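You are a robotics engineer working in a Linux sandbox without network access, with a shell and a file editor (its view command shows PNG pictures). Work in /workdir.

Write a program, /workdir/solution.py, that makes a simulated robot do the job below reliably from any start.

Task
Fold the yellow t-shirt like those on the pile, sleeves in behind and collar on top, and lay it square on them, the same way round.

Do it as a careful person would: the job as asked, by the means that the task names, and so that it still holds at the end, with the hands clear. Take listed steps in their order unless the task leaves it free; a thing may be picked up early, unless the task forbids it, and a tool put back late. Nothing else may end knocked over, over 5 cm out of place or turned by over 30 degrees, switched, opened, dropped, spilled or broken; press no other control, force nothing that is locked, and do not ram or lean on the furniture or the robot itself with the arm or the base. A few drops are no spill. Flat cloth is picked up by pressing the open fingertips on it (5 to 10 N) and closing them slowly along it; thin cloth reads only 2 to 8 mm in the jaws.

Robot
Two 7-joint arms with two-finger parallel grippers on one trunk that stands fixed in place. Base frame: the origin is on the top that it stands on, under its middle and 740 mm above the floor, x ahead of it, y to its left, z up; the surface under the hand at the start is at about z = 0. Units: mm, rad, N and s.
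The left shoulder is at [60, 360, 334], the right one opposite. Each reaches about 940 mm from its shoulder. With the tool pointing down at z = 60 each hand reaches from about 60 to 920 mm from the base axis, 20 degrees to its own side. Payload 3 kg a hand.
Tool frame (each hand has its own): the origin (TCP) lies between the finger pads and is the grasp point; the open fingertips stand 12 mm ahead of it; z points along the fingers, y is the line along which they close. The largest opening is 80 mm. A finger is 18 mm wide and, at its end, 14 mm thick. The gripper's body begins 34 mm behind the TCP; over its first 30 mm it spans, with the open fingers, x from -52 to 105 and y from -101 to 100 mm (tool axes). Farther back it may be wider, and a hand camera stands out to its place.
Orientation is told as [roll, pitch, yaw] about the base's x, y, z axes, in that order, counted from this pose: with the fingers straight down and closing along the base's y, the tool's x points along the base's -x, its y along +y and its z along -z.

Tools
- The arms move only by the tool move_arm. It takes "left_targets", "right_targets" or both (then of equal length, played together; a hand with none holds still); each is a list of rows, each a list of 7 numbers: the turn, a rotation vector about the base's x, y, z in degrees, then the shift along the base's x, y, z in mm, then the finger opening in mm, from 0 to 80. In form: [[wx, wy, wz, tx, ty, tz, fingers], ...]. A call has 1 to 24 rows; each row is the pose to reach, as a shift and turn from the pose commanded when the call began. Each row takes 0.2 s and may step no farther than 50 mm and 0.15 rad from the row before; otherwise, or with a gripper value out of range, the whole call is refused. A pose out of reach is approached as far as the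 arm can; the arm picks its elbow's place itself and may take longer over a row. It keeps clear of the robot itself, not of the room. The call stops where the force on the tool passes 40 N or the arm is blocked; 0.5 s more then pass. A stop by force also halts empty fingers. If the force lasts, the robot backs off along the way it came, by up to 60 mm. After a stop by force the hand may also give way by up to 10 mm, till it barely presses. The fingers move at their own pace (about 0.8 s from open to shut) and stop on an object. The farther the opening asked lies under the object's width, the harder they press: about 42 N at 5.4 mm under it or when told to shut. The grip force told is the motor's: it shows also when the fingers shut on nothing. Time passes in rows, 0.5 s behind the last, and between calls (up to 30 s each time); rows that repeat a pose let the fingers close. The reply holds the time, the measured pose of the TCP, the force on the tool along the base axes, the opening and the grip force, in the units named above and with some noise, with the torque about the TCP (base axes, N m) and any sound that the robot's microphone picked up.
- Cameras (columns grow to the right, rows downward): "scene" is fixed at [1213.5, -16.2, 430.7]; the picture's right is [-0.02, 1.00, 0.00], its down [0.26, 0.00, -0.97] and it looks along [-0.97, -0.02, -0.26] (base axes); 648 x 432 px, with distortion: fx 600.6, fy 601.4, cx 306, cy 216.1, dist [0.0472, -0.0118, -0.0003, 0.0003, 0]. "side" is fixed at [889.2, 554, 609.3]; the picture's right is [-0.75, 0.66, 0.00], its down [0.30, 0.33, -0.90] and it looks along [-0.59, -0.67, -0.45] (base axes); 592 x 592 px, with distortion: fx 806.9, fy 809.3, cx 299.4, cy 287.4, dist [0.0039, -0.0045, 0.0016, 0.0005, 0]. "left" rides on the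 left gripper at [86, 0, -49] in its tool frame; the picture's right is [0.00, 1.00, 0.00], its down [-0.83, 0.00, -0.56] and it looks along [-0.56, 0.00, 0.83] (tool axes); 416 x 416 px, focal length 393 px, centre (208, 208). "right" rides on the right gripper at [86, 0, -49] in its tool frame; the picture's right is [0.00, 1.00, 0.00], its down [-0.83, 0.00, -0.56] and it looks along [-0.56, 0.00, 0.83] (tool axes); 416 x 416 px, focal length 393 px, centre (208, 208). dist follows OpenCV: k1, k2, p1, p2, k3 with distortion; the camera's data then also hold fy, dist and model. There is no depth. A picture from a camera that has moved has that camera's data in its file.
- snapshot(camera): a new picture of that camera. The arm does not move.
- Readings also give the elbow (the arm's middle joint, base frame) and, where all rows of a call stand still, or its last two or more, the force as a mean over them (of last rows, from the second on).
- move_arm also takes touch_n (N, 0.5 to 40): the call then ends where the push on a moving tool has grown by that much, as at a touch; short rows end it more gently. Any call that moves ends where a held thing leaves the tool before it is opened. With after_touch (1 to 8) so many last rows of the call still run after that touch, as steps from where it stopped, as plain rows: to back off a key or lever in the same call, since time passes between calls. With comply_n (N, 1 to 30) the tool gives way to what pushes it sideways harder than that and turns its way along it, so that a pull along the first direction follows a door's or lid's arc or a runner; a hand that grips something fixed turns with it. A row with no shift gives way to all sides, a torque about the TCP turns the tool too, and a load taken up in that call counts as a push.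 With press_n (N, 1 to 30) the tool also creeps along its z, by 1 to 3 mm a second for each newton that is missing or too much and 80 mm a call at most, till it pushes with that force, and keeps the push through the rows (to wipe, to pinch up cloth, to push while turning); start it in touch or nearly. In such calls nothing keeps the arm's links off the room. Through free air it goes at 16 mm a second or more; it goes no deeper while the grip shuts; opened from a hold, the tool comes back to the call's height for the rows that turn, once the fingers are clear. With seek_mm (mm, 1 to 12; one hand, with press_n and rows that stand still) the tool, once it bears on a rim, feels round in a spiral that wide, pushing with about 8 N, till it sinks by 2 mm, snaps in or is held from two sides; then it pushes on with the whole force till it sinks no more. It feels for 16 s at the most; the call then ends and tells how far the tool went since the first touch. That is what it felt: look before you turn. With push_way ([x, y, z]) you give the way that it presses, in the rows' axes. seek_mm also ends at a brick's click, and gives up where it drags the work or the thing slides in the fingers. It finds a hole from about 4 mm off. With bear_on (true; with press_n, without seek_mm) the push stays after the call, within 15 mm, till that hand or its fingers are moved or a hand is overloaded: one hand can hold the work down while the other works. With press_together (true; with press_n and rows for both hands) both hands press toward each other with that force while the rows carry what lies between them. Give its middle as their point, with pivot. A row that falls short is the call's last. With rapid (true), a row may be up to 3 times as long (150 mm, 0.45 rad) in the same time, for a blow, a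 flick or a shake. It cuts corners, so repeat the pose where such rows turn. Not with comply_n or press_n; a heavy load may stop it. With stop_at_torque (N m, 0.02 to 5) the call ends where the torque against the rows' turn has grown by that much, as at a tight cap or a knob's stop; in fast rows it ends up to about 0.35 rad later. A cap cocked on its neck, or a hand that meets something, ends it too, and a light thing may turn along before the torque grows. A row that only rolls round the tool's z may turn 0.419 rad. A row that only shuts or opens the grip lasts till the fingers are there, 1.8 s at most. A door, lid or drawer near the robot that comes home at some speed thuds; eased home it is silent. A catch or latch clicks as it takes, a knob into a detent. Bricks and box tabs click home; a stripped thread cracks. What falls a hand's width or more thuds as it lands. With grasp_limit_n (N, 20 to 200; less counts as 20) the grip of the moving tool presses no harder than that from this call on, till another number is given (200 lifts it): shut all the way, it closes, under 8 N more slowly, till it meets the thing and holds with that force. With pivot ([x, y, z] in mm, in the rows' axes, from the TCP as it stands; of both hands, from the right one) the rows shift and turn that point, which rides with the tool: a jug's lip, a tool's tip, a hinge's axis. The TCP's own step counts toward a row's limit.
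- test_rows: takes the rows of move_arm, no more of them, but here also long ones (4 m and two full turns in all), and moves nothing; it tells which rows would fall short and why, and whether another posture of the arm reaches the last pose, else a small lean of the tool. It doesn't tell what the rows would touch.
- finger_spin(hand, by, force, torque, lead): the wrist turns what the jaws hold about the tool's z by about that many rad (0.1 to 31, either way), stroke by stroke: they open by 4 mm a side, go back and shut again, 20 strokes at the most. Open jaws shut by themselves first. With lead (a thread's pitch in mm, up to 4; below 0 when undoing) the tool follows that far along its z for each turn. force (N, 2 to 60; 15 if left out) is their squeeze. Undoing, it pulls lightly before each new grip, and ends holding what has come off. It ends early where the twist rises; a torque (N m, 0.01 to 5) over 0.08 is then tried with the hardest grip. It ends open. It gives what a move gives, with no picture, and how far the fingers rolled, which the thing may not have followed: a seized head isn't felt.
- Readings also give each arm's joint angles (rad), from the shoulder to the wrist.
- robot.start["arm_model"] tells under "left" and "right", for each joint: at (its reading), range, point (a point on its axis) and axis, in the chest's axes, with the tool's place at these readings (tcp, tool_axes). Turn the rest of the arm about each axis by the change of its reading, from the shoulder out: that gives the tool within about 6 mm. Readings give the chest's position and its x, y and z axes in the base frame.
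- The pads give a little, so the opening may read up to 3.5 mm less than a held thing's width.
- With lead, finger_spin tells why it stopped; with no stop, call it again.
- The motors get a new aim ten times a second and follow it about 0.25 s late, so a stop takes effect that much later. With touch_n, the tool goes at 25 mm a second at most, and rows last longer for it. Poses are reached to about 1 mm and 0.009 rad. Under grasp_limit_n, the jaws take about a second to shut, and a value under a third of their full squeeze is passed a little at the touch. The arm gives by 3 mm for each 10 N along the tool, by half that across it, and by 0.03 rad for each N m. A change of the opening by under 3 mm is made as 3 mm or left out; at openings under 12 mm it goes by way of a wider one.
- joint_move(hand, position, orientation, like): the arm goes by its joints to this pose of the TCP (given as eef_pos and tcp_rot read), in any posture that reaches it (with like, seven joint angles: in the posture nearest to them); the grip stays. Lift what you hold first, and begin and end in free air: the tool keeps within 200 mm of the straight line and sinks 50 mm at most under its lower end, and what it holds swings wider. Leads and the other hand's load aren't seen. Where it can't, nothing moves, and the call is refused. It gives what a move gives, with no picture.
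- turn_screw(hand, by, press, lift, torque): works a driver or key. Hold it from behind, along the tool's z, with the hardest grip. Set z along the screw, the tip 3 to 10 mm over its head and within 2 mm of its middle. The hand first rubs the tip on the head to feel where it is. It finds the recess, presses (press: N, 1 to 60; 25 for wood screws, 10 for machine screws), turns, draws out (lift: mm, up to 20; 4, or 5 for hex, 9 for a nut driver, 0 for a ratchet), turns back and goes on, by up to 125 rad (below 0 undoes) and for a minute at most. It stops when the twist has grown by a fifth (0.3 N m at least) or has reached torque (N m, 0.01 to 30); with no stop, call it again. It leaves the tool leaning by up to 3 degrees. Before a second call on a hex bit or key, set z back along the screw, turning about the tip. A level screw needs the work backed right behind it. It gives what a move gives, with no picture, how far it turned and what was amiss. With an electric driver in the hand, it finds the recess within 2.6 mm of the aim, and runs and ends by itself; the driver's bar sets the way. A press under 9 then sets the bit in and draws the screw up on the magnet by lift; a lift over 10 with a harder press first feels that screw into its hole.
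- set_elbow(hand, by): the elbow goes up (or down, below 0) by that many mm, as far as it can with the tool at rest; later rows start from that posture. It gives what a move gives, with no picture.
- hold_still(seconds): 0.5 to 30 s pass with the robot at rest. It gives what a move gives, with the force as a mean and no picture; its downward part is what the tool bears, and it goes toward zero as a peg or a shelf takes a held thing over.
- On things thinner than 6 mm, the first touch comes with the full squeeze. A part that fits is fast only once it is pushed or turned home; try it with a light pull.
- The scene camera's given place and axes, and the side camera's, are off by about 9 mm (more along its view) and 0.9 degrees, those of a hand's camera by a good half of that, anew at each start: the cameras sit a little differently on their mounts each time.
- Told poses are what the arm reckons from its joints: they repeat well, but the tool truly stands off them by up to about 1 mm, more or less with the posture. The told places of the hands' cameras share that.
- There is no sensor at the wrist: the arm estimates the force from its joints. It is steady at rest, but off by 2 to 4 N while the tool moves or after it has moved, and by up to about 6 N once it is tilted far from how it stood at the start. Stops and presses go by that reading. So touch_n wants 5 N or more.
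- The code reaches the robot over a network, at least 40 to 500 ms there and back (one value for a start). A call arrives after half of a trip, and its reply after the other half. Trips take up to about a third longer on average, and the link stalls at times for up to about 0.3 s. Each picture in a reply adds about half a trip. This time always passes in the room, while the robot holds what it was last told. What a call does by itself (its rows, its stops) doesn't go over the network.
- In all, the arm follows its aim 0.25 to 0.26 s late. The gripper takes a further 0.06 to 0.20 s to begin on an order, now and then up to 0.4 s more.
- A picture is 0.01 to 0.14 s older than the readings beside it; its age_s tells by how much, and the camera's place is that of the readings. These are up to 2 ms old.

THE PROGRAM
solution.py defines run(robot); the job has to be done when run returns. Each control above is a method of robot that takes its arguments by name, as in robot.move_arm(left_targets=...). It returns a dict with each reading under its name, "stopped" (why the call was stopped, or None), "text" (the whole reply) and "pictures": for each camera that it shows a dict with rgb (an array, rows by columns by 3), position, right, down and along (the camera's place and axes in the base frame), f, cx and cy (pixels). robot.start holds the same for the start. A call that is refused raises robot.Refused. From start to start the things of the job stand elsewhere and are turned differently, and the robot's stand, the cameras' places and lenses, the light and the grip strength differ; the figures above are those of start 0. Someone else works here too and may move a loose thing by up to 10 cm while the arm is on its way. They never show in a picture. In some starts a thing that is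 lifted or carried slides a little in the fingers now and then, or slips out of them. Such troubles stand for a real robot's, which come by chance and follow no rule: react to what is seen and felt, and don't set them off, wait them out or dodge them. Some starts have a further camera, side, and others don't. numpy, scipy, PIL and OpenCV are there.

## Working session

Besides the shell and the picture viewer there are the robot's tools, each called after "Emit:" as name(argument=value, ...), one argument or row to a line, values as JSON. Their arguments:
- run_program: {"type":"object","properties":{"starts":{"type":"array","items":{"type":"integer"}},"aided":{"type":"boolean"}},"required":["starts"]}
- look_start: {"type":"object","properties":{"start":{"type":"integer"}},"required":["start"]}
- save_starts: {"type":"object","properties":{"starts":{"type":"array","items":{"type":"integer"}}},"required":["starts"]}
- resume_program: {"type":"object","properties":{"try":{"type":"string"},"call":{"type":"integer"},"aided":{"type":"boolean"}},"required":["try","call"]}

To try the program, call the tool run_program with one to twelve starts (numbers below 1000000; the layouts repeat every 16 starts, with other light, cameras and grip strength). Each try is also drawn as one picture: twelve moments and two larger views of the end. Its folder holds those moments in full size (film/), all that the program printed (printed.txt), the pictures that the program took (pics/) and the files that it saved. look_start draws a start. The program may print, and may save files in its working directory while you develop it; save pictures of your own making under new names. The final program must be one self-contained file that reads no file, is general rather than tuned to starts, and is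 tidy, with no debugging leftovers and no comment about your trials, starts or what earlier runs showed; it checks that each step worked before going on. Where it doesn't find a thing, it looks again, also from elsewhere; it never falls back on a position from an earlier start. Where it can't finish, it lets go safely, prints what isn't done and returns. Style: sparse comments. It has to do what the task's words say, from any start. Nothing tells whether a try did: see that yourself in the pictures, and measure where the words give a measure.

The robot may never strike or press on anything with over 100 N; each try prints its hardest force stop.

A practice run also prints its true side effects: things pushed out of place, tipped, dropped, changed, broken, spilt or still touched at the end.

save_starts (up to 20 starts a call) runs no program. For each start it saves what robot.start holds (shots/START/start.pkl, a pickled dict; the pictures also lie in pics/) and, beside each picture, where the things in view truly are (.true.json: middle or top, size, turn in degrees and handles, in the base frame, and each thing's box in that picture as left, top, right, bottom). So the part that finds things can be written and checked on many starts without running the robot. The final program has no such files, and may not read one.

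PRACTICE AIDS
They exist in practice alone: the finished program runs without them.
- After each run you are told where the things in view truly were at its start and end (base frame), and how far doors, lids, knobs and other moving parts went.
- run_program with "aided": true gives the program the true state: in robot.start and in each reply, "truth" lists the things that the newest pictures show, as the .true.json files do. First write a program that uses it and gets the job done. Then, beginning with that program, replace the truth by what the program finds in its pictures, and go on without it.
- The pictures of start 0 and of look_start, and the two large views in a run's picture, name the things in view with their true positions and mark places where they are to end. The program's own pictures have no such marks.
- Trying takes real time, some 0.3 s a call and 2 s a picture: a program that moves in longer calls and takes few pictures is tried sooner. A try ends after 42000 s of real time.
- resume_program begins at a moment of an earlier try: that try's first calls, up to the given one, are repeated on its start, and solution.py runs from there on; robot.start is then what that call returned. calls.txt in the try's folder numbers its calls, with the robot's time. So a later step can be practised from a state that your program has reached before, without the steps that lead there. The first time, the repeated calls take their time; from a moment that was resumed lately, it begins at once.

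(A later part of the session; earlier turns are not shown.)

```bash
cd /workdir && ls && ls src dev runs | head -80 && cat src/a_geometry.py src/b_planner.py
```

```text
dev
m.py
m2.py
mont.py
pics
runs
shots
solution.py
src
start0
view
dev:
arm.py
body.py
e1.py
e2.py
e3.py
e4.py
e5.py
e6.py
e7.py
e8.py
geo.py
kin.py
lib0.py
ops.py
s1.py
t1.py
t2.py
t3.py
t4.py
t5.py
t6.py
t7.py
t8.py

runs:
002_start1
003_start7
004_start22
004_start6
005_start22
005_start38
005_start54
005_start6
006_start0
006_start16
006_start22
006_start24
006_start38
006_start54
006_start6
006_start8
007_start22
007_start38
007_start54
007_start6
007_start70
007_start86
008_start102
008_start118
008_start22
008_start38
008_start54
008_start6
008_start70
008_start86
009_start102
009_start118
009_start134
009_start150
009_start166
009_start182
009_start22
009_start38
009_start54
009_start6
009_start70
009_start86
010_start6
011_start22
011_start38
011_start54
011_start6

src:
a_geometry.py
b_planner.py
c_driver.py
"""Folds the yellow t-shirt and lays it on the pile.

Both sides are folded onto the back, the collar end is folded down over the hem, and
the packet is carried to the pile by its collar end. Lengths are mm, angles degrees.
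"""
import itertools
from collections import namedtuple

import cv2
import numpy as np
from scipy.optimize import least_squares
from scipy.spatial.transform import Rotation

HANDS = ("left", "right")
UP = np.array([0.0, 0.0, 1.0])
DOWNWARD = np.diag([-1.0, 1.0, -1.0])
TIP = 12.0
OPEN = 80.0


class Trouble(Exception):
    """A step could not be done."""


def heading(angle):
    return np.array([np.cos(np.radians(angle)), np.sin(np.radians(angle)), 0.0])


def bearing(vector):
    return float(np.degrees(np.arctan2(vector[1], vector[0])))


def wrapped(angle):
    return (angle + 180.0) % 360.0 - 180.0


def turned(rot, axis, angle):
    return Rotation.from_rotvec(axis * np.radians(angle)).as_matrix() @ rot


def upright(yaw):
    return turned(DOWNWARD, UP, yaw)


def leaned(rot, way, angle):
    """Tips the wrist toward the bearing `way`."""
    return turned(rot, heading(way + 90), angle)


def steps(count):
    return np.arange(1, count + 1) / count


def other(hand):
    return HANDS[hand == "left"]


class Frame:
    """A place on the table: u runs along yaw, v to the left of it."""

    def __init__(self, origin, yaw):
        self.origin = np.array([origin[0], origin[1], 0.0])
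        self.yaw = float(yaw)
        self.axes = np.array([heading(yaw), heading(yaw + 90)])

    def at(self, u, v=0.0, z=0.0):
        return self.origin + u * self.axes[0] + v * self.axes[1] + z * UP

    def world(self, points):
        return self.origin[:2] + np.asarray(points) @ self.axes[:, :2]

    def local(self, points):
        return (np.asarray(points)[..., :2] - self.origin[:2]) @ self.axes[:, :2].T

    def toward(self, goal, part):
        return Frame(self.origin + (goal.origin - self.origin) * part, self.yaw + (goal.yaw - self.yaw) * part)


class Box(namedtuple("Box", "frame half top")):
    def distance(self, points):
        """Signed distance in plan, negative inside."""
        excess = np.abs(self.frame.local(points)) - self.half
        return np.linalg.norm(np.maximum(excess, 0), axis=-1) + np.minimum(excess.max(-1), 0)


# Arm model and planning

# give: how far the fingertips may stray in plan, and the tool turn about its x, y and z
Goal = namedtuple("Goal", "tip rot grip give")
EXACT = (1.0, 2.0, 5.0, 3.0)
LOOSE = (1.0, 15.0, 12.0, 6.0)
SWEEP = (5.0, 8.0, 12.0, 8.0)
HOVER = 240.0
CHAIR_TOP = 230.0
UPPER_ARM, WRIST = 10, 21


class Arm:
    """Kinematics of one arm, with its links covered by balls."""

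    def __init__(self, start, hand):
        model = start["arm_model"][hand]
        chest, axes = np.array(start["chest position"], float), np.array(start["chest axes"], float)
        self.zero = np.array(model["at"])
        self.low, self.high = np.array(model["range"]).T + [[0.12], [-0.12]]
        self.low[3], self.high[3], self.high[5] = 0.62, self.high[3] + 0.06, 2.7
        self.point = np.array(model["point"]) @ axes + chest
        self.axis = np.array(model["axis"]) @ axes
        self.axis /= np.linalg.norm(self.axis, axis=1)[:, None]
        self.tool = Rotation.from_matrix((np.array(model["tool_axes"]) @ axes).T).as_matrix()
        self.cross = np.array([np.cross(np.eye(3), axis) for axis in self.axis])
        self.cross2 = self.cross @ self.cross
        self.shoulder, upper, elbow, wrist = self.point[[0, 2, 3, 4]]
        self.mirror = -np.sign(self.shoulder[1])
        inward = self.axis * self.mirror
        up = (upper - self.shoulder) / np.linalg.norm(upper - self.shoulder)
        back = self.axis[4] * np.sign(self.axis[4] @ (elbow - wrist))
        tcp = np.array(model["tcp"]) @ axes + chest
        balls = [(0, self.shoulder - UP * h, r) for h, r in ((300, 85), (220, 66), (140, 62), (70, 66))]
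        balls += [(0, self.shoulder + inward[1] * k, 60) for k in (-72, 0, 72)]
        balls += [(1, self.shoulder + up * h + inward[1] * k, 60) for h, k in ((70, 45), (150, 0), (220, 0))]
        balls += [(2, elbow + inward[3] * k, 58) for k in (-55, 0, 55)]
        balls += [(3, wrist + back * 320 - inward[3] * 25, 58)]
        balls += [(4, wrist + back * h + inward[5] * k, r) for h, k, r in (
            (260, 0, 58), (200, 12, 58), (150, 55, 44), (100, 82, 36), (50, 88, 40), (0, 80, 53), (0, 0, 56))]
        balls += [(6, tcp + self.tool @ ball[:3], ball[3]) for ball in (
            (0, 0, -245, 48), (0, 0, -195, 48), (0, 0, -140, 48), (0, -62, -125, 30), (0, 62, -125, 30),
            (0, -72, -70, 35), (0, -24, -70, 35), (0, 24, -70, 35), (0, 72, -70, 35),
            (0, -90, -45, 13), (0, 90, -45, 13), (-30, 0, -57, 24), (86, 0, -51, 24), (48, 0, -72, 18))]
        self.link, self.ball, self.radius = map(np.array, zip(*balls))
        self.tip = tcp + self.tool[:, 2] * TIP

    def pose(self, joints):
        """Fingertip, tool axes and ball centres for rows of joint angles."""
        change = (joints - self.zero)[..., None, None]
        turns = np.eye(3) + np.sin(change) * self.cross + (1 - np.cos(change)) * self.cross2
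        shifts = np.empty(joints.shape + (3,))
        rot, shift = np.eye(3), np.zeros(3)
        for i in range(7):
            pivot = rot @ self.point[i] + shift
            rot = rot @ turns[:, i]
            shift = pivot - rot @ self.point[i]
            turns[:, i], shifts[:, i] = rot, shift
        balls = (turns[:, self.link] @ self.ball[..., None])[..., 0] + shifts[:, self.link]
        return rot @ self.tip + shift, rot @ self.tool, balls

    def idle_way(self, joints):
        """The joint motion that leaves the tool where it is."""
        tip, rot, _ = self.pose(joints + np.vstack([np.zeros(7), 1e-4 * np.eye(7)]))
        return np.linalg.svd(np.c_[(tip[1:] - tip[0]) / 1000, (rot[1:] - rot[0]).reshape(7, 9)].T)[2][-1]

    def swivel(self, balls):
        """How far the elbow stands outward of the upright plane through shoulder and wrist."""
        elbow, wrist = balls[:, UPPER_ARM + 1] - self.shoulder, balls[:, WRIST - 1] - self.shoulder
        return self.mirror * (elbow[:, 0] * wrist[:, 1] - elbow[:, 1] * wrist[:, 0]) / np.hypot(*wrist.T[:2])

    def guess(self, goal):
        way = bearing(goal.tip - 200 * goal.rot[:, 2] - self.shoulder)
        roll = self.mirror * (way - bearing(goal.rot[:, 1]) + 90)
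        return np.radians([self.mirror * way, 15, 0, 125, 0, 40, wrapped(roll + 45) - 45])


def short_of(gap, wanted, scale):
    return np.maximum(wanted - gap, 0) / scale


class Planner:
    """Bends rows of goals so that the arms reach them and keep clear of everything."""

    def __init__(self, start):
        self.arms = {hand: Arm(start, hand) for hand in HANDS}
        self.table = self.pile = None

    def crowding(self, hand, balls, others):
        radius = self.arms[hand].radius
        gap = np.linalg.norm(balls[:, :, None] - others[:, None], axis=-1) - radius[:, None] - radius
        own = np.linalg.norm(balls[:, WRIST:, None] - balls[:, None, :UPPER_ARM], axis=-1)
        own -= radius[WRIST:, None] + radius[:UPPER_ARM]
        balls, radius = balls[:, UPPER_ARM:], radius[UPPER_ARM:]
        bottom = balls[..., 2] - radius
        mast = np.linalg.norm(balls[..., :2], axis=-1) - radius
        faults = [short_of(gap.min(2), 24, 6), short_of(own.min(2), 25, 6), short_of(bottom, 6, 2),
                  short_of(np.minimum(mast - 22, np.maximum(mast - 75, bottom - 130)), 22, 6)]
        if self.pile:
            beside = self.pile.distance(balls) - radius
            faults.append(short_of(np.maximum(beside - 10, bottom - self.pile.top), 8, 3))
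        if self.table:
            inside = -self.table.distance(balls) - radius
            faults.append(short_of(np.maximum(inside, bottom - CHAIR_TOP), 0, 8))
        return np.hstack(faults)

    def solve(self, row, joints, swivels=None):
        """One row, by the least joint motion as the robot does it, or with given elbow swivels."""
        hands, count = list(row), 7 * len(row)
        still = {hand: self.arms[hand].pose(joints[hand][None])[2] for hand in HANDS if hand not in row}
        idle = {hand: self.arms[hand].idle_way(joints[hand]) for hand in hands}

        def faults(batch):
            balls, parts = dict(still), []
            for i, hand in enumerate(hands):
                arm, goal, q = self.arms[hand], row[hand], batch[:, 7 * i:7 * i + 7]
                tip, rot, balls[hand] = arm.pose(q)
                if swivels:
                    posture = (arm.swivel(balls[hand]) - swivels[hand]) / 40
                else:
                    posture = (q - joints[hand]) @ idle[hand] / 0.004
                parts += [(tip - goal.tip) / (goal.give[0], goal.give[0], 1.0),
                          Rotation.from_matrix(goal.rot.T @ rot).as_rotvec(degrees=True) / goal.give[1:],
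                          posture[:, None], short_of(np.minimum(q - arm.low, arm.high - q), 0, 0.02)]
            return np.hstack(parts + [self.crowding(hand, balls[hand], balls[other(hand)]) for hand in hands])

        q = np.concatenate([joints[hand] for hand in hands])
        for _ in range(25 if swivels else 10):
            found = faults(q + np.vstack([np.zeros(count), 1e-5 * np.eye(count)]))
            slope = (found[1:] - found[0]) / 1e-5
            step = np.linalg.solve(slope @ slope.T + 5 * np.eye(count), -slope @ found[0])
            step *= min(1, 0.5 / (np.abs(step).max() + 1e-9))
            tries = q + np.outer((1, 0.5, 0.2, 0.05, 0), step)
            costs = (faults(tries) ** 2).sum(1)
            q, cost = tries[costs.argmin()], costs.min()
            if costs[-1] - cost < 0.02 or cost < 0.01:
                break
        return {**joints, **dict(zip(hands, q.reshape(-1, 7)))}, cost

    def follow(self, rows, joints, limit=np.inf):
        """The postures along the rows, and the cost of the worst."""
        postures, worst = [], 0.0
        for row in rows:
            joints, cost = self.solve(row, joints)
            postures.append(joints)
            worst = max(worst, cost)
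            if worst > limit:
                break
        return postures, worst

    def posture(self, row, joints, swivels=None):
        guess = {**joints, **{hand: self.arms[hand].guess(goal) for hand, goal in row.items()}}
        return self.solve(row, guess, swivels or dict.fromkeys(row, 0.0))

    def rehearse(self, rows, joints, limit, choices=((0, 0), (70, 70))):
        """Cost of the rows, and the posture above the first row that they are best begun from."""
        best = None
        for choice in choices:
            first, cost = self.posture(rows[0], joints, dict(zip(HANDS, choice)))
            if cost < limit:
                cost = max(cost, self.follow(rows[1:], first, limit)[1])
            if cost < limit:
                above, rise_cost = self.follow(rise(rows[0]), first, limit)
                if rise_cost < limit:
                    limit, best = max(cost, rise_cost), above[-1]
            if best and limit < 1.5:
                break
        return (limit if best else np.inf), best


def rise(row):
    low = min(goal.tip[2] for goal in row.values())
    return [{hand: goal._replace(tip=goal.tip + UP * (HOVER - low) * t, give=LOOSE if t > 0.2 else goal.give)
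             for hand, goal in row.items()} for t in (0.12, 0.3, 0.48, 0.66, 0.84, 1)]
```

```bash
cd /workdir && cat src/c_driver.py dev/s1.py
```

```text
# Moving the robot

class Driver:
    def __init__(self, robot):
        self.robot = robot
        self.reading = robot.start
        self.planner = Planner(robot.start)
        self.grip = {hand: float(np.clip(robot.start[hand + "_opening"], 0, OPEN)) for hand in HANDS}
        self.rest = self.joints()
        for hand, side in zip(HANDS, (1, -1)):
            goal = Goal(np.array([400.0, 430.0 * side, 340.0]), upright(0), OPEN, LOOSE)
            self.rest = self.planner.posture({hand: goal}, self.rest)[0]

    def joints(self):
        return {hand: np.array(self.reading[hand + "_joint angles"], float) for hand in HANDS}

    def opening(self, hand):
        return self.reading[hand + "_opening"]

    def now(self, hand):
        rot = Rotation.from_euler("xyz", self.reading[hand + "_tcp_rot"]).as_matrix() @ DOWNWARD
        return Goal(np.array(self.reading[hand + "_eef_pos"]) + TIP * rot[:, 2], rot, self.grip[hand], LOOSE)

    def reached(self, hand, joints, grip):
        tip, rot, _ = self.planner.arms[hand].pose(joints[hand][None])
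        return Goal(tip[0], rot[0], grip, LOOSE)

    def move(self, rows, press=None):
        """Plays the rows and tells whether they ran to their end. A press keeps the height it finds."""
        hands = list(rows[0])
        if press:
            drop = {hand: UP * (self.now(hand).tip - rows[0][hand].tip)[2] for hand in hands}
            rows = [{hand: row[hand]._replace(tip=row[hand].tip + drop[hand]) for hand in hands} for row in rows]
        postures = self.planner.follow(rows, self.joints())[0]
        path = [{hand: self.now(hand) for hand in hands}]
        for row, joints in zip(rows, postures):
            path += between(path[-1], {hand: self.reached(hand, joints, row[hand].grip) for hand in hands})
        for i in range(1, len(path), 24):
            targets = {}
            for hand in hands:
                origin = self.now(hand)
                if press:
                    origin.tip[2] = path[i - 1][hand].tip[2]
                targets[hand + "_targets"] = [relative(origin, row[hand]) for row in path[i:i + 24]]
                self.grip[hand] = targets[hand + "_targets"][-1][6]
            self.reading = self.robot.move_arm(**targets, **({"press_n": press} if press else {}))
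            if self.reading["stopped"]:
                return False
        return True

    def set_grips(self, grips):
        if any(abs(self.opening(hand) - grip) > 2 for hand, grip in grips.items()):
            self.reading = self.robot.move_arm(
                **{hand + "_targets": [[0.0] * 6 + [float(grip)]] for hand, grip in grips.items()})
        self.grip.update(grips)

    def fly(self, hand, joints):
        if np.abs(self.joints()[hand] - joints[hand]).max() < 0.1 and joints is self.rest:
            return True
        goal = self.reached(hand, joints, OPEN)
        try:
            self.reading = self.robot.joint_move(
                hand=hand, position=(goal.tip - TIP * goal.rot[:, 2]).tolist(), like=joints[hand].tolist(),
                orientation=Rotation.from_matrix(goal.rot @ DOWNWARD).as_euler("xyz").tolist())
        except self.robot.Refused:
            return False
        return not self.reading["stopped"]

    def park(self, hands=HANDS):
        waiting = [hand for hand in hands if not self.fly(hand, self.rest)]
        if not all(self.fly(hand, self.rest) for hand in waiting):
            raise Trouble("an arm finds no way back")

    def go_to(self, joints, hands):
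        """Brings the hands to a posture in free air; a hand that is not needed is parked."""
        self.park([hand for hand in HANDS if hand not in hands])
        if len(hands) == 2:
            hands = sorted(hands, key=lambda hand: abs(self.now(hand).tip[1]))
        for order in (hands, hands, hands[::-1]):
            if all(self.fly(hand, joints) for hand in order):
                return
            self.park()
        raise Trouble("an arm finds no way to its place")


def relative(origin, goal):
    shift = goal.tip - origin.tip - TIP * (goal.rot[:, 2] - origin.rot[:, 2])
    turn = Rotation.from_matrix(goal.rot @ origin.rot.T).as_rotvec(degrees=True)
    return [*turn.tolist(), *shift.tolist(), float(goal.grip)]


def between(row, goal):
    """Rows from one row to the next, none longer than the robot takes."""
    turns = {hand: Rotation.from_matrix(goal[hand].rot @ row[hand].rot.T).as_rotvec() for hand in goal}
    count = max(max(np.linalg.norm(goal[hand].tip - row[hand].tip) / 46, np.linalg.norm(turns[hand]) / 0.142)
                for hand in goal)
    return [{hand: goal[hand]._replace(tip=row[hand].tip + (goal[hand].tip - row[hand].tip) * t,
                                       rot=Rotation.from_rotvec(turns[hand] * t).as_matrix() @ row[hand].rot)
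             for hand in goal} for t in steps(int(count) + 1)]

CAMERA_PLACE = np.array([86.0, 0.0, -49.0])
def view_goal(target, height, yaw):
    rot = leaned(upright(yaw), yaw, 34.3)
    return Goal(np.array([target[0], target[1], height]) - rot @ (CAMERA_PLACE - UP * TIP), rot, OPEN, (15.0, 3.0, 3.0, 10.0))
def run(robot):
    d = Driver(robot); out = []
    d.park()
    def look(hand, target, height, roll):
        arm = d.planner.arms[hand]
        yaw = bearing(np.array(target) - arm.shoulder[:2]) - arm.mirror * roll
        q, cost = d.planner.posture({hand: view_goal(target, height, yaw)}, d.rest)
        d.go_to(q, [hand])
        p = robot.snapshot(camera=hand)["pictures"][hand]
        out.append((hand, target, height, roll, round(cost, 1), d.now(hand), dict(p)))
    import pickle
    for hand, s in zip(HANDS, (1, -1)):
        look(hand, (440, 400 * s), 720, 0)
        look(hand, (480, 0), 720, 0)
    tr = robot.start["truth"]; tr = tr["things"] if isinstance(tr, dict) else tr
    c = [t for t in tr if "yellow" in t["name"]][0]["centre"][:2]
    pile = [t for t in tr if "folded" in t["name"]]
    pile = pile[0]["centre"][:2] if pile else (280, -520)
    hand = HANDS[pile[1] < 0]
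    for off, height, roll in (((30, 0), 600, -140), ((0, 40), 560, -45), ((0, -40), 600, 50)):
        look(hand, np.add(c, off), height, roll)
    for off, roll in (((0, 0), 0), ((110, 0), 0)):
        look(hand, np.add(pile, off), 450, roll)
    tr2 = robot.snapshot(camera=hand)["truth"]
    pickle.dump(([(a, b, c, d, e, tuple(f), g) for a, b, c, d, e, f, g in out], tr, tr2), open("views.pkl", "wb"))
```

```bash
cd /workdir && cat dev/ops.py dev/lib0.py
```

```text
REST = np.array([0, 0, 1, 0, 1, 0, 0.])
PARK = {"left": np.array([430, 400, 340.]), "right": np.array([430, -400, 340.])}
def posture(b, h, p, R, q7=None):
    c = b.ch[h]; best = None
    sh = c.point[0]; a = np.arctan2(p[1] - sh[1], p[0] - sh[0]) * c.axis[0][2]
    for s7 in ((-2.6, -0.8, 1.0) if q7 is None else (q7,)):
        q, e = c.ik(p, R, [a, 0.2, 0, 2.2, 0, 0.8, s7], REST, 40)
        cost = e + 0.1 * abs(q[6] - (-0.8 if q7 is None else q7))
        if best is None or cost < best[0]: best = (cost, q, e)
    return best[1], best[2]
def fly(b, h, p, R, q7=None):
    p = np.array(p, float)
    q, e = posture(b, h, p, R, q7)
    t = time.time()
    b.last = b.r.joint_move(hand=h, position=[float(x) for x in p], orientation=[float(x) for x in Rot.from_matrix(R @ DOWN).as_euler("xyz")], like=[float(x) for x in q])
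    b.show(f"fly {time.time()-t:.0f}s ik {e:.1f} {np.round(q,1)}", [h])
def park(b, h): fly(b, h, PARK[h], ori(0))
def cam_pose(target, dist, yaw, tilt=0.0):
    R = ori(yaw, 34.3 - tilt)
    along = R @ np.array([-0.564, 0, 0.826])
    return np.array(target, float) - along * dist - R @ np.array([86, 0, -49.]), R
def look(b, h, target, name, dist=540, yaw=0, tilt=0, also=()):
    fly(b, h, *cam_pose(target, dist, yaw, tilt))
    b.snap(h, name)
    for c in also: b.snap(c, name)
def setup(robot):
    b = Bot(robot); b.ch = {h: Chain(robot.start, h) for h in HANDS}
    tr = truth(robot)
    b.shirt = [t for t in tr if "yellow" in t["name"]][0]
    piles = sorted([t for t in tr if "folded" in t["name"]], key=lambda t: -t["centre"][2])
    b.pile = Frame(piles[0]["centre"], vec(piles[0]["yaw"] + 90)) if piles else None
    return b
def pinch(b, G, z0=8, press=7):
    # G: hand -> dict(E, n, yaw, w, m, roll)
    for h, g in G.items():
        g["R"] = lean(ori(g["yaw"]), g["n"], g["roll"])
        if "side" in g: g["R"] = lean(g["R"], *g["side"])
        g["c0"] = g["E"] - g["n"] * (g["m"] - g["w"] / 2); g["c1"] = g["E"] - g["n"] * (g["m"] - g.get("t", 2))
        fly(b, h, *tip(g["c0"] + Z * 150, g["R"], 0)[:2], g.get("q7"))
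    b.go({h: (None, None, g["w"]) for h, g in G.items()}, n=1)
    b.go({h: tip(g["c0"] + Z * z0, g["R"], g["w"]) for h, g in G.items()})
    paths = {}
    for h, g in G.items():
        k = max(int((x["w"] - 2) / 4.5) for x in G.values())
        paths[h] = [tip(g["c0"] + Z * z0, g["R"], g["w"])] * 4
        for i in range(1, k + 1):
            R = lean(g["R"], g["n"], g.get("more", 0) * (i / k) ** 2)
            paths[h].append(tip(g["c0"] + (g["c1"] - g["c0"]) * i / k + Z * z0, R, g["w"] * (1 - i / k)))
        paths[h] += [paths[h][-1]]
    b.play(paths, press_n=press)

def side_fold(b, F, sgn, var):
    sleeve, hem = ("left", "right") if sgn > 0 else ("right", "left")
    spec = {hem: ((28, 150), 0.0, 10), sleeve: ((var.get("su", 278), 225 - (278 - var.get("su", 278)) * 0.617), 31.7, 20)}
    G = {}
    for h, ((u, v), a, out) in spec.items():
        G[h] = dict(E=F(u, sgn * v), n=vec(F.yaw + sgn * (90 + a)), yaw=F.yaw + sgn * a, w=var["w"], m=var["m"], roll=var["roll"], a=a, out=out)
    pinch(b, G)
    paths = {}
    N = 12
    for h, g in G.items():
        q = g["c1"][:2] - F.o; u0, v0 = q @ F.d, sgn * (q @ F.n)
        v1 = 2 * 88 - v0 + 5
        L = (v0 - v1) / 2
        paths[h] = []
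        for i in range(1, N + 1):
            t = i / N
            yaw = g["yaw"] - 2 * sgn * g["a"] * t
            n = vec(F.yaw + sgn * (90 + g["a"] * (1 - 2 * t)))
            R = lean(ori(yaw), n, g["roll"] * (1 - t) - g["out"] * t)
            z = 3 + 0.85 * L * np.sin(np.pi * t) + (var["h"] - 3) * t
            paths[h].append(tip(F(u0, sgn * ((v0 + v1) / 2 + L * np.cos(np.pi * t)), z), R, 0))
    if b.play(paths): raise RuntimeError("fold stopped")
    out = {}
    for h, g in G.items():
        p, R, _ = paths[h][-1]; n = vec(F.yaw + sgn * (90 - g["a"]))
        c = p + 12 * R[:, 2]
        R0 = ori(g["yaw"] - 2 * sgn * g["a"])
        steps = var["rel"]
        out[h] = [tip(c - n * a + Z * z, lean(R0, n, -g["out"] * k), w) for a, z, k, w in steps]
    b.play(out)
    park(b, sleeve); park(b, hem)

def half_fold(b, F, var):
    if var["two"]:
        a, c = ("right", "left") if var.get("swap") else ("left", "right")
        G = {a: dict(E=F(0, var["v"]), yaw=F.yaw - 90, side=(F.n, var["apart"])), c: dict(E=F(0, -var["v"]), yaw=F.yaw + 90, side=(-F.n, var["apart"]))}
    else:
        G = {"right": dict(E=F(0, 0), yaw=F.yaw + 90)}
    for g in G.values(): g.update(n=vec(F.yaw + 180), w=var["w"], m=var["m"], roll=var["roll"])
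    pinch(b, G, z0=14 if var["two"] else 9)
    for h in G: b.snap(h, "hp")
    paths = {}; N = 20
    for h, g in G.items():
        q = g["c1"][:2] - F.o; u0, v0 = q @ F.d, q @ F.n
        u1 = var["end"] - u0; L = (u1 - u0) / 2
        paths[h] = []
        for i in range(1, N + 1):
            t = i / N
            R = lean(g["R"], F.d, (g["roll"] + 20) * t)
            z = 3 + 0.8 * L * np.sin(np.pi * t) + 22 * t
            paths[h].append(tip(F((u0 + u1) / 2 - L * np.cos(np.pi * t), v0, z), R, 0))
    if b.play({h: v[:12] for h, v in paths.items()}): raise RuntimeError("half fold stopped")
    b.snap("side", "hmid"); b.snap("scene", "hmid")
    if b.play({h: v[12:] for h, v in paths.items()}): raise RuntimeError("half fold stopped")
    b.snap("side", "hend")
    out = {}
    for h in G:
        p, R, _ = paths[h][-1]
        out[h] = [(p + F(a, 0) - F(0, 0) + Z * z, R, 30) for a, z in [(0, 2), (8, 2), (18, 2), (28, 4), (38, 20), (40, 60), (40, 100), (40, 140)]]
    b.play(out)
    for h in G: park(b, h)


def turn_strip(b, F, goal, goal_yaw, ends, press=6, z0=9):
    # ends: hand -> (u, yaw offset); goal: where u=200 ends
    turn = goal_yaw - F.yaw
    for h, (u, a) in ends.items():
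        fly(b, h, *tip(F(u, 0, 150), ori(F.yaw + a), 0)[:2], -2.4 if h == "left" else 0.8)
    b.go({h: (None, None, 80) for h in ends})
    b.go({h: tip(F(u, 0, z0), ori(F.yaw + a), 80) for h, (u, a) in ends.items()})
    N = int(abs(turn) / 7) + 1
    paths = {h: [tip(F(u, 0, z0), ori(F.yaw + a), 80)] * 6 for h, (u, a) in ends.items()}
    c0 = F(200, 0)
    for i in range(1, N + 1):
        t = i / N
        c = c0 + (np.array([*goal, 0]) - c0) * t; d = vec(F.yaw + turn * t)
        for h, (u, a) in ends.items():
            paths[h].append(tip(c + d * (u - 200) + Z * z0, ori(F.yaw + turn * t + a), 80))
    b.play(paths, press_n=press)
    b.go({h: (b.pose(h)[0] + Z * 135, None, 80) for h in ends})
    return Frame(c - d * 200, d)

def smooth(pts, n):
    pts = np.array(pts, float)
    s = np.r_[0, np.cumsum(np.linalg.norm(np.diff(pts[:, :2], axis=0), axis=1))]
    return np.array([np.interp(np.linspace(0, s[-1], n + 1)[1:], s, c) for c in pts.T]).T

def carry2(b, F, P, var):
    v = var["v"]; whole = var["whole"]
    edge = 387 - (v - 64) * 0.4
    sg = {"left": -1, "right": 1}
    G = {h: dict(E=F(edge, s * v), n=vec(F.yaw), yaw=F.yaw - 90 * s, w=var["w"], m=var["m"], roll=var["roll"], more=var["more"], t=3, side=(s * F.n, var.get("apart", 4))) for h, s in sg.items()}
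    pinch(b, G, z0=var["z0"], press=8)
    for h in G: b.snap(h, "cp")
    ug = edge - var["m"]
    L = ug if whole else ug - 190
    def both(c, yaw, fwd, apart=(4, 4), grip=0, v=v):
        # c: middle between the tips; yaw: way the chest faces
        d = vec(yaw); n = vec(yaw + 90)
        return {h: tip(c + s * v * n, lean(lean(ori(yaw - 90 * s), d, fwd), s * n, a), grip) for (h, s), a in zip(sg.items(), apart)}
    def run(rows, what):
        if b.play({h: [r[h] for r in rows] for h in sg}): raise RuntimeError(what + " stopped")
    H = L + 41 + 25
    N = 16 if whole else 10
    rows = []
    for i in range(1, N + 1):
        t = i / N
        x = L * (0.7 * t + 0.3 * (1 - np.cos(t * np.pi / 2))); z = (H - 4) * (0.7 * t + 0.3 * np.sin(t * np.pi / 2))
        rows.append(both(F(ug - x * 0.9, 0, 4 + z), F.yaw, (var["roll"] + var["more"]) * (1 - t)))
    run(rows, "lift")
    b.snap("side", "chang"); b.snap("scene", "chang")
    c0 = F(ug - 0.9 * L, 0, H)
    turn = (P.yaw - F.yaw) % 360 - 180
    c1 = P(90 if whole else -100, 0, H)
    N = 20; rows = []
    for i in range(1, N + 1):
        t = (1 - np.cos(np.pi * i / N)) / 2 * 0.6 + 0.4 * i / N
        rows.append(both(c0 + (c1 - c0) * t, F.yaw + turn * t, -20 * t, (4 + 21 * t, 4)))
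    run(rows + [rows[-1]] * 3, "turn")
    b.snap("side", "cover"); b.snap("scene", "cover")
    yaw = P.yaw + 180
    send = 103 - (401 - ug)
    if whole:
        pts = [(90, L + 25), (88, L + 2)] + [(88 - x, L + 2 - (np.hypot(x, 20) - 20)) for x in np.linspace(10, 180, 18)]
        rows = [both(P(s, 0, 41 + h), yaw, -20 - 15 * (i + 1) / 14, (25, 4)) for i, (s, h) in enumerate(smooth(pts, 14))]
        run(rows, "lay")
        b.snap("side", "clay1")
        s0, h0 = pts[-1]; s0 -= 2; h0 -= 22; pts = [pts[-1]]
    else:
        s0, h0 = -100, L; pts = [(-100, L + 25)]
    for t in np.linspace(0, 1, 20):
        pts.append((s0 + (send - s0) * (0.5 * t + 0.5 * np.sin(t * np.pi / 2)), 24 + (h0 - 24) * (0.5 * (1 - t) + 0.5 * np.cos(t * np.pi / 2))))
    f0 = -35 if whole else -20
    run([both(P(s, 0, 41 + h), yaw, f0 + (-25 - f0) * (i + 1) / 12, (25, 4)) for i, (s, h) in enumerate(smooth(pts, 12))], "lay")
    b.snap("side", "clay2")
    for h in G: b.snap(h, "clay2")
    rel = [(6, 1, 20, 18), (14, 1, 14, 32), (24, 0, 10, 32), (38, -2, 10, 32), (52, -2, 10, 32), (66, -2, 10, 32), (80, 2, 10, 32), (88, 30, 10, 32), (88, 70, 10, 32), (88, 110, 10, 32)]
    run([both(P(send + a, 0, 41 + 24 + z), yaw, -f, (25, 4), w) for a, z, f, w in rel], "release")
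    b.go({h: (None, None, 80) for h in HANDS})
    park(b, "left")
    look(b, "right", P(0, 0, 50), "final", 400, 0, 0, ("side",))
    look(b, "right", P(0, 0, 45), "finalb", 300, P.yaw - 90, 50) if False else None

def turn_pack(b, h, c0, yaw0, c1, yaw1, hand_yaw, q7, press=6, z0=16, w=80):
    c0, c1 = np.array([*c0[:2], 0.]), np.array([*c1[:2], 0.])
    fly(b, h, *tip(c0 + Z * 150, ori(hand_yaw), 0)[:2], q7)
    b.go({h: (None, None, w)})
    b.go({h: tip(c0 + Z * z0, ori(hand_yaw), w)})
    turn = yaw1 - yaw0
    N = int(max(abs(turn) / 8, np.linalg.norm(c1 - c0) / 25)) + 1
    b.play({h: [tip(c0 + Z * z0, ori(hand_yaw), w)] * 5}, press_n=press)
    z = b.pose(h)[0][2] - 12
    rows = [tip(c0 + (c1 - c0) * t + Z * z, ori(hand_yaw + turn * t), w) for t in np.arange(1, N + 1) / N]
    b.play({h: rows[:24]}, press_n=press)
    if N > 24:
        dz = b.pose(h)[0][2] - 12 - z
        b.play({h: [(p + Z * dz, R, g) for p, R, g in rows[24:]]}, press_n=press)
    b.go({h: (b.pose(h)[0] + Z * 135, None, w)})

def end_pinch(b, F, edge, var, z0):
    # F.d points out of the pinched end
    sl = 1 if F.n[1] > 0 else -1
    sg = {"left": sl, "right": -sl}
    G = {h: dict(E=F(edge, s * var["v"]), n=vec(F.yaw), yaw=F.yaw - 90 * s, w=var["w"], m=var["m"], roll=var["roll"], more=var["more"], t=var.get("t", 3), side=(s * F.n, var.get("apart", 4))) for h, s in sg.items()}
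    pinch(b, G, z0=z0, press=var.get("press", 8))
    return sg

def pair(sg, v, c, yaw, fwd, apart=(4, 4), grip=0):
    d = vec(yaw); n = vec(yaw + 90)
    return {h: tip(c + s * v * n, lean(lean(ori(yaw - 90 * s), d, fwd), s * n, a), grip) for (h, s), a in zip(sg.items(), apart)}
def run_rows(b, rows, what):
    if b.play({h: [r[h] for r in rows] for h in HANDS}): raise RuntimeError(what + " stopped")

def fold_over(b, F, edge, land, var):
    # F.d points out of the pinched end, which goes from u=edge to u=land
    sg = end_pinch(b, F, edge, var, 10)
    u0, u1 = edge - var["m"] + 3, land + var["m"] - 3
    L = (u0 - u1) / 2; N = 20
    rows = [pair(sg, var["v"], F((u0 + u1) / 2 + L * np.cos(np.pi * t), 0, 3 + 0.8 * L * np.sin(np.pi * t) + 22 * t), F.yaw, (var["roll"] + var["more"]) * (1 - t) - 20 * t, (4 + 4 * t, 4 + 4 * t)) for t in np.arange(1, N + 1) / N]
    run_rows(b, rows, "fold")
    rel = [(6, 0, 14, 18), (14, -2, 7, 30), (22, -5, 0, 30), (34, -7, 0, 30), (46, -8, 0, 30), (58, -8, 0, 30), (70, -8, 0, 30), (76, 10, 0, 30), (76, 50, 0, 30), (76, 95, 0, 30), (76, 140, 0, 30)]
    run_rows(b, [pair(sg, var["v"], F(u1 - a, 0, 25 + z), F.yaw, -f, (8, 8), w) for a, z, f, w in rel], "release")
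    for h in HANDS: park(b, h)

def carry3(b, F, edge, L, P, var, flip):
    # F.d points out of the collar end; L: from the edge to the fold
    sg = end_pinch(b, F, edge, var, 18)
    v = var["v"]
    for h in sg: b.snap(h, "cp")
    ug = edge - var["m"]; L = L - var["m"]
    k = -1 if flip else 1          # lean toward the pile's collar end
    H = L + 41 + 30
    f0 = var["roll"] + var["more"]
    rows = []
    N = 12
    for t in np.arange(1, N + 1) / N:
        t = 0.5 * t + 0.25 * (1 - np.cos(np.pi * t))
        x = L * (0.7 * t + 0.3 * (1 - np.cos(t * np.pi / 2))); z = (H - 8) * (0.7 * t + 0.3 * np.sin(t * np.pi / 2))
        rows.append(pair(sg, v, F(ug - x * 0.9, 0, 8 + z), F.yaw, f0 * (1 - t) + k * 25 * t, (4 + 4 * t,) * 2))
    run_rows(b, rows, "lift")
    b.snap("side", "chang"); b.snap("scene", "chang")
    c0 = F(ug - 0.9 * L, 0, H)
    yaw = P.yaw + 180 * flip
    turn = (yaw - F.yaw + 180) % 360 - 180
    s0 = var.get("s0", -85)
    c1 = P(s0, 0, H)
    N = 22; rows = []
    for i in range(1, N + 1):
        t = i / N; t = t - np.sin(2 * np.pi * t) / (2 * np.pi) * 0.8
        rows.append(pair(sg, v, c0 + (c1 - c0) * t, F.yaw + turn * t, k * (25 + 5 * t), (8 + 12 * t, 8 - 4 * t)))
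    run_rows(b, rows + [rows[-1]] * 2, "turn")
    b.snap("side", "cover"); b.snap("scene", "cover")
    send = 100 - (401 - 385) - var["m"]
    pts = [(s0, L + 30), (s0, L + 4)]
    for t in np.linspace(0, 1, 20):
        pts.append((s0 + (send - s0) * (0.5 * t + 0.5 * np.sin(t * np.pi / 2)), 18 + (L - 18) * (0.5 * (1 - t) + 0.5 * np.cos(t * np.pi / 2))))
    run_rows(b, [pair(sg, v, P(s, 0, 41 + h), yaw, k * (30 - 10 * (i + 1) / 14), (20, 4)) for i, (s, h) in enumerate(smooth(pts, 14))], "lay")
    b.snap("side", "clay2")
    for h in sg: b.snap(h, "clay2")
    rel = [(7, 2, 16, 22), (15, 3, 10, 38), (24, 3, 5, 38), (38, 2, 5, 38), (52, 2, 5, 38), (66, 2, 5, 38), (80, 2, 5, 38), (92, 6, 5, 38), (96, 30, 5, 38), (96, 70, 5, 38), (96, 110, 5, 38)]
    run_rows(b, [pair(sg, v, P(send + a, 0, 41 + 18 + z), yaw, k * f, (20, 6), w) for a, z, f, w in rel], "release")
    b.go({h: (None, None, 80) for h in HANDS})
    park(b, "left")
    look(b, "right", P(0, 0, 50), "final", 350, 0, 0, ("side",))
    look(b, "right", P(0, 0, 45), "finalb", 300, 90, 55)
import time, pickle
import numpy as np, cv2
from scipy.spatial.transform import Rotation as Rot, Slerp

_log = None
def log(*a):
    global _log
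    if _log is None: _log = open("log.txt", "a")
    print(*a, file=_log, flush=True)
HANDS = ("left", "right")
DOWN = np.diag([-1.0, 1.0, -1.0])

def rz(a): return Rot.from_euler("z", a, degrees=True).as_matrix()
def ori(yaw, pitch=0.0, roll=0.0):
    return Rot.from_euler("xyz", [roll, pitch, yaw], degrees=True).as_matrix() @ DOWN

class Bot:
    def __init__(s, robot):
        s.r = robot; s.last = robot.start
        s.grip = {h: float(np.clip(robot.start[h + "_opening"], 0, 80)) for h in HANDS}
        for h in HANDS:
            if robot.start[h + "_gripper_force"] > 5: s.grip[h] = 0.0
        s.n = 0
    def pose(s, h):
        return np.array(s.last[h + "_eef_pos"], float), Rot.from_euler("xyz", s.last[h + "_tcp_rot"]).as_matrix() @ DOWN
    def rows(s, h, poses):
        p0, R0 = s.pose(h)
        return [[*map(float, Rot.from_matrix(R @ R0.T).as_rotvec(degrees=True)), *map(float, p - p0), float(g)] for p, R, g in poses]
    def play(s, paths, **kw):
        n = max(len(v) for v in paths.values())
        paths = {h: list(v) + [v[-1]] * (n - len(v)) for h, v in paths.items()}
        for i in range(0, n, 24):
            t = time.time()
            s.last = s.r.move_arm(**{h + "_targets": s.rows(h, v[i:i + 24]) for h, v in paths.items()}, **kw)
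            for h, v in paths.items(): s.grip[h] = v[i:i + 24][-1][2]
            err = {h[0]: round(float(np.linalg.norm(s.pose(h)[0] - v[i:i + 24][-1][0]))) for h, v in paths.items()}
            s.show(f"play {len(paths[h][i:i+24])} rows {time.time()-t:.0f}s {kw} err {err}", paths)
            if s.last["stopped"]: break
        return s.last["stopped"]
    def show(s, tag, hands=HANDS):
        l = s.last
        extra = [x for x in l["text"].split("\n") if not x.startswith(("left", "right", "chest", "time"))]
        log(tag, "t=%.1f" % l["time"], *extra)
        for h in hands:
            log("    ", h[0], l[h + "_eef_pos"], np.round(np.degrees(l[h + "_tcp_rot"])), "F", l.get(h + "_mean force", l[h + "_wrist_force"]), "op", l[h + "_opening"], l[h + "_gripper_force"], "q", np.round(l[h + "_joint angles"], 1))
    def line(s, goals, step=45.0, turn=0.13, n=1):
        st = {h: s.pose(h) for h in goals}
        gl = {}
        for h, (p, R, g) in goals.items():
            p = st[h][0] if p is None else np.array(p, float); R = st[h][1] if R is None else R
            g = s.grip[h] if g is None else g
            gl[h] = (p, R, g)
            n = max(n, int(np.ceil(np.linalg.norm(p - st[h][0]) / step)), int(np.ceil(Rot.from_matrix(R @ st[h][1].T).magnitude() / turn)))
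        out = {}
        for h, (p, R, g) in gl.items():
            rv = Rot.from_matrix(R @ st[h][1].T).as_rotvec()
            out[h] = [(st[h][0] + (p - st[h][0]) * k / n, Rot.from_rotvec(rv * k / n).as_matrix() @ st[h][1], g) for k in range(1, n + 1)]
        return out
    def go(s, goals, step=45.0, turn=0.13, n=1, **kw):
        return s.play(s.line(goals, step, turn, n), **kw)
    def snap(s, cam, name=None):
        t = time.time()
        r = s.r.snapshot(camera=cam)
        p = r["pictures"][cam]
        s.n += 1
        name = name or f"s{s.n:02d}"
        cv2.imwrite(f"{name}_{cam}.png", p["rgb"][..., ::-1])
        pickle.dump(dict(p), open(f"{name}_{cam}.pkl", "wb"))
        for t in r.get("truth", []):
            if "yellow" in t["name"]: s.shirt = t; log("snap", name, cam, t["own_corners"], t["neck"], t["top_z"], t["lies_open"])
        return p

def truth(robot):
    t = robot.start["truth"]
    return t["things"] if isinstance(t, dict) else t

class Frame:
    def __init__(s, o, d):
        s.o = np.array(o[:2], float); s.d = np.array(d[:2], float) / np.linalg.norm(d[:2]); s.n = np.array([-s.d[1], s.d[0]])
        s.yaw = np.degrees(np.arctan2(s.d[1], s.d[0]))
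    def __call__(s, u, v, z=0.0):
        return np.array([*(s.o + u * s.d + v * s.n), z])

Z = np.array([0, 0, 1.0])
def lean(R, way, deg):
    w = np.array([way[0], way[1], 0.0]); w /= np.linalg.norm(w)
    return Rot.from_rotvec(np.cross(Z, w) * np.radians(deg)).as_matrix() @ R
def tip(p, R, g): return (np.array(p, float) - 12 * R[:, 2], R, g)
def vec(deg): return np.array([np.cos(np.radians(deg)), np.sin(np.radians(deg)), 0.0])
def frame_of(sh):
    c = np.array(sh["own_corners"]); o = (c[0] + c[1]) / 2
    return Frame(o, np.array(sh["neck"]) - o)
def startno():
    import os, re
    return int(re.search(r"start(\d+)", os.getcwd()).group(1))
```

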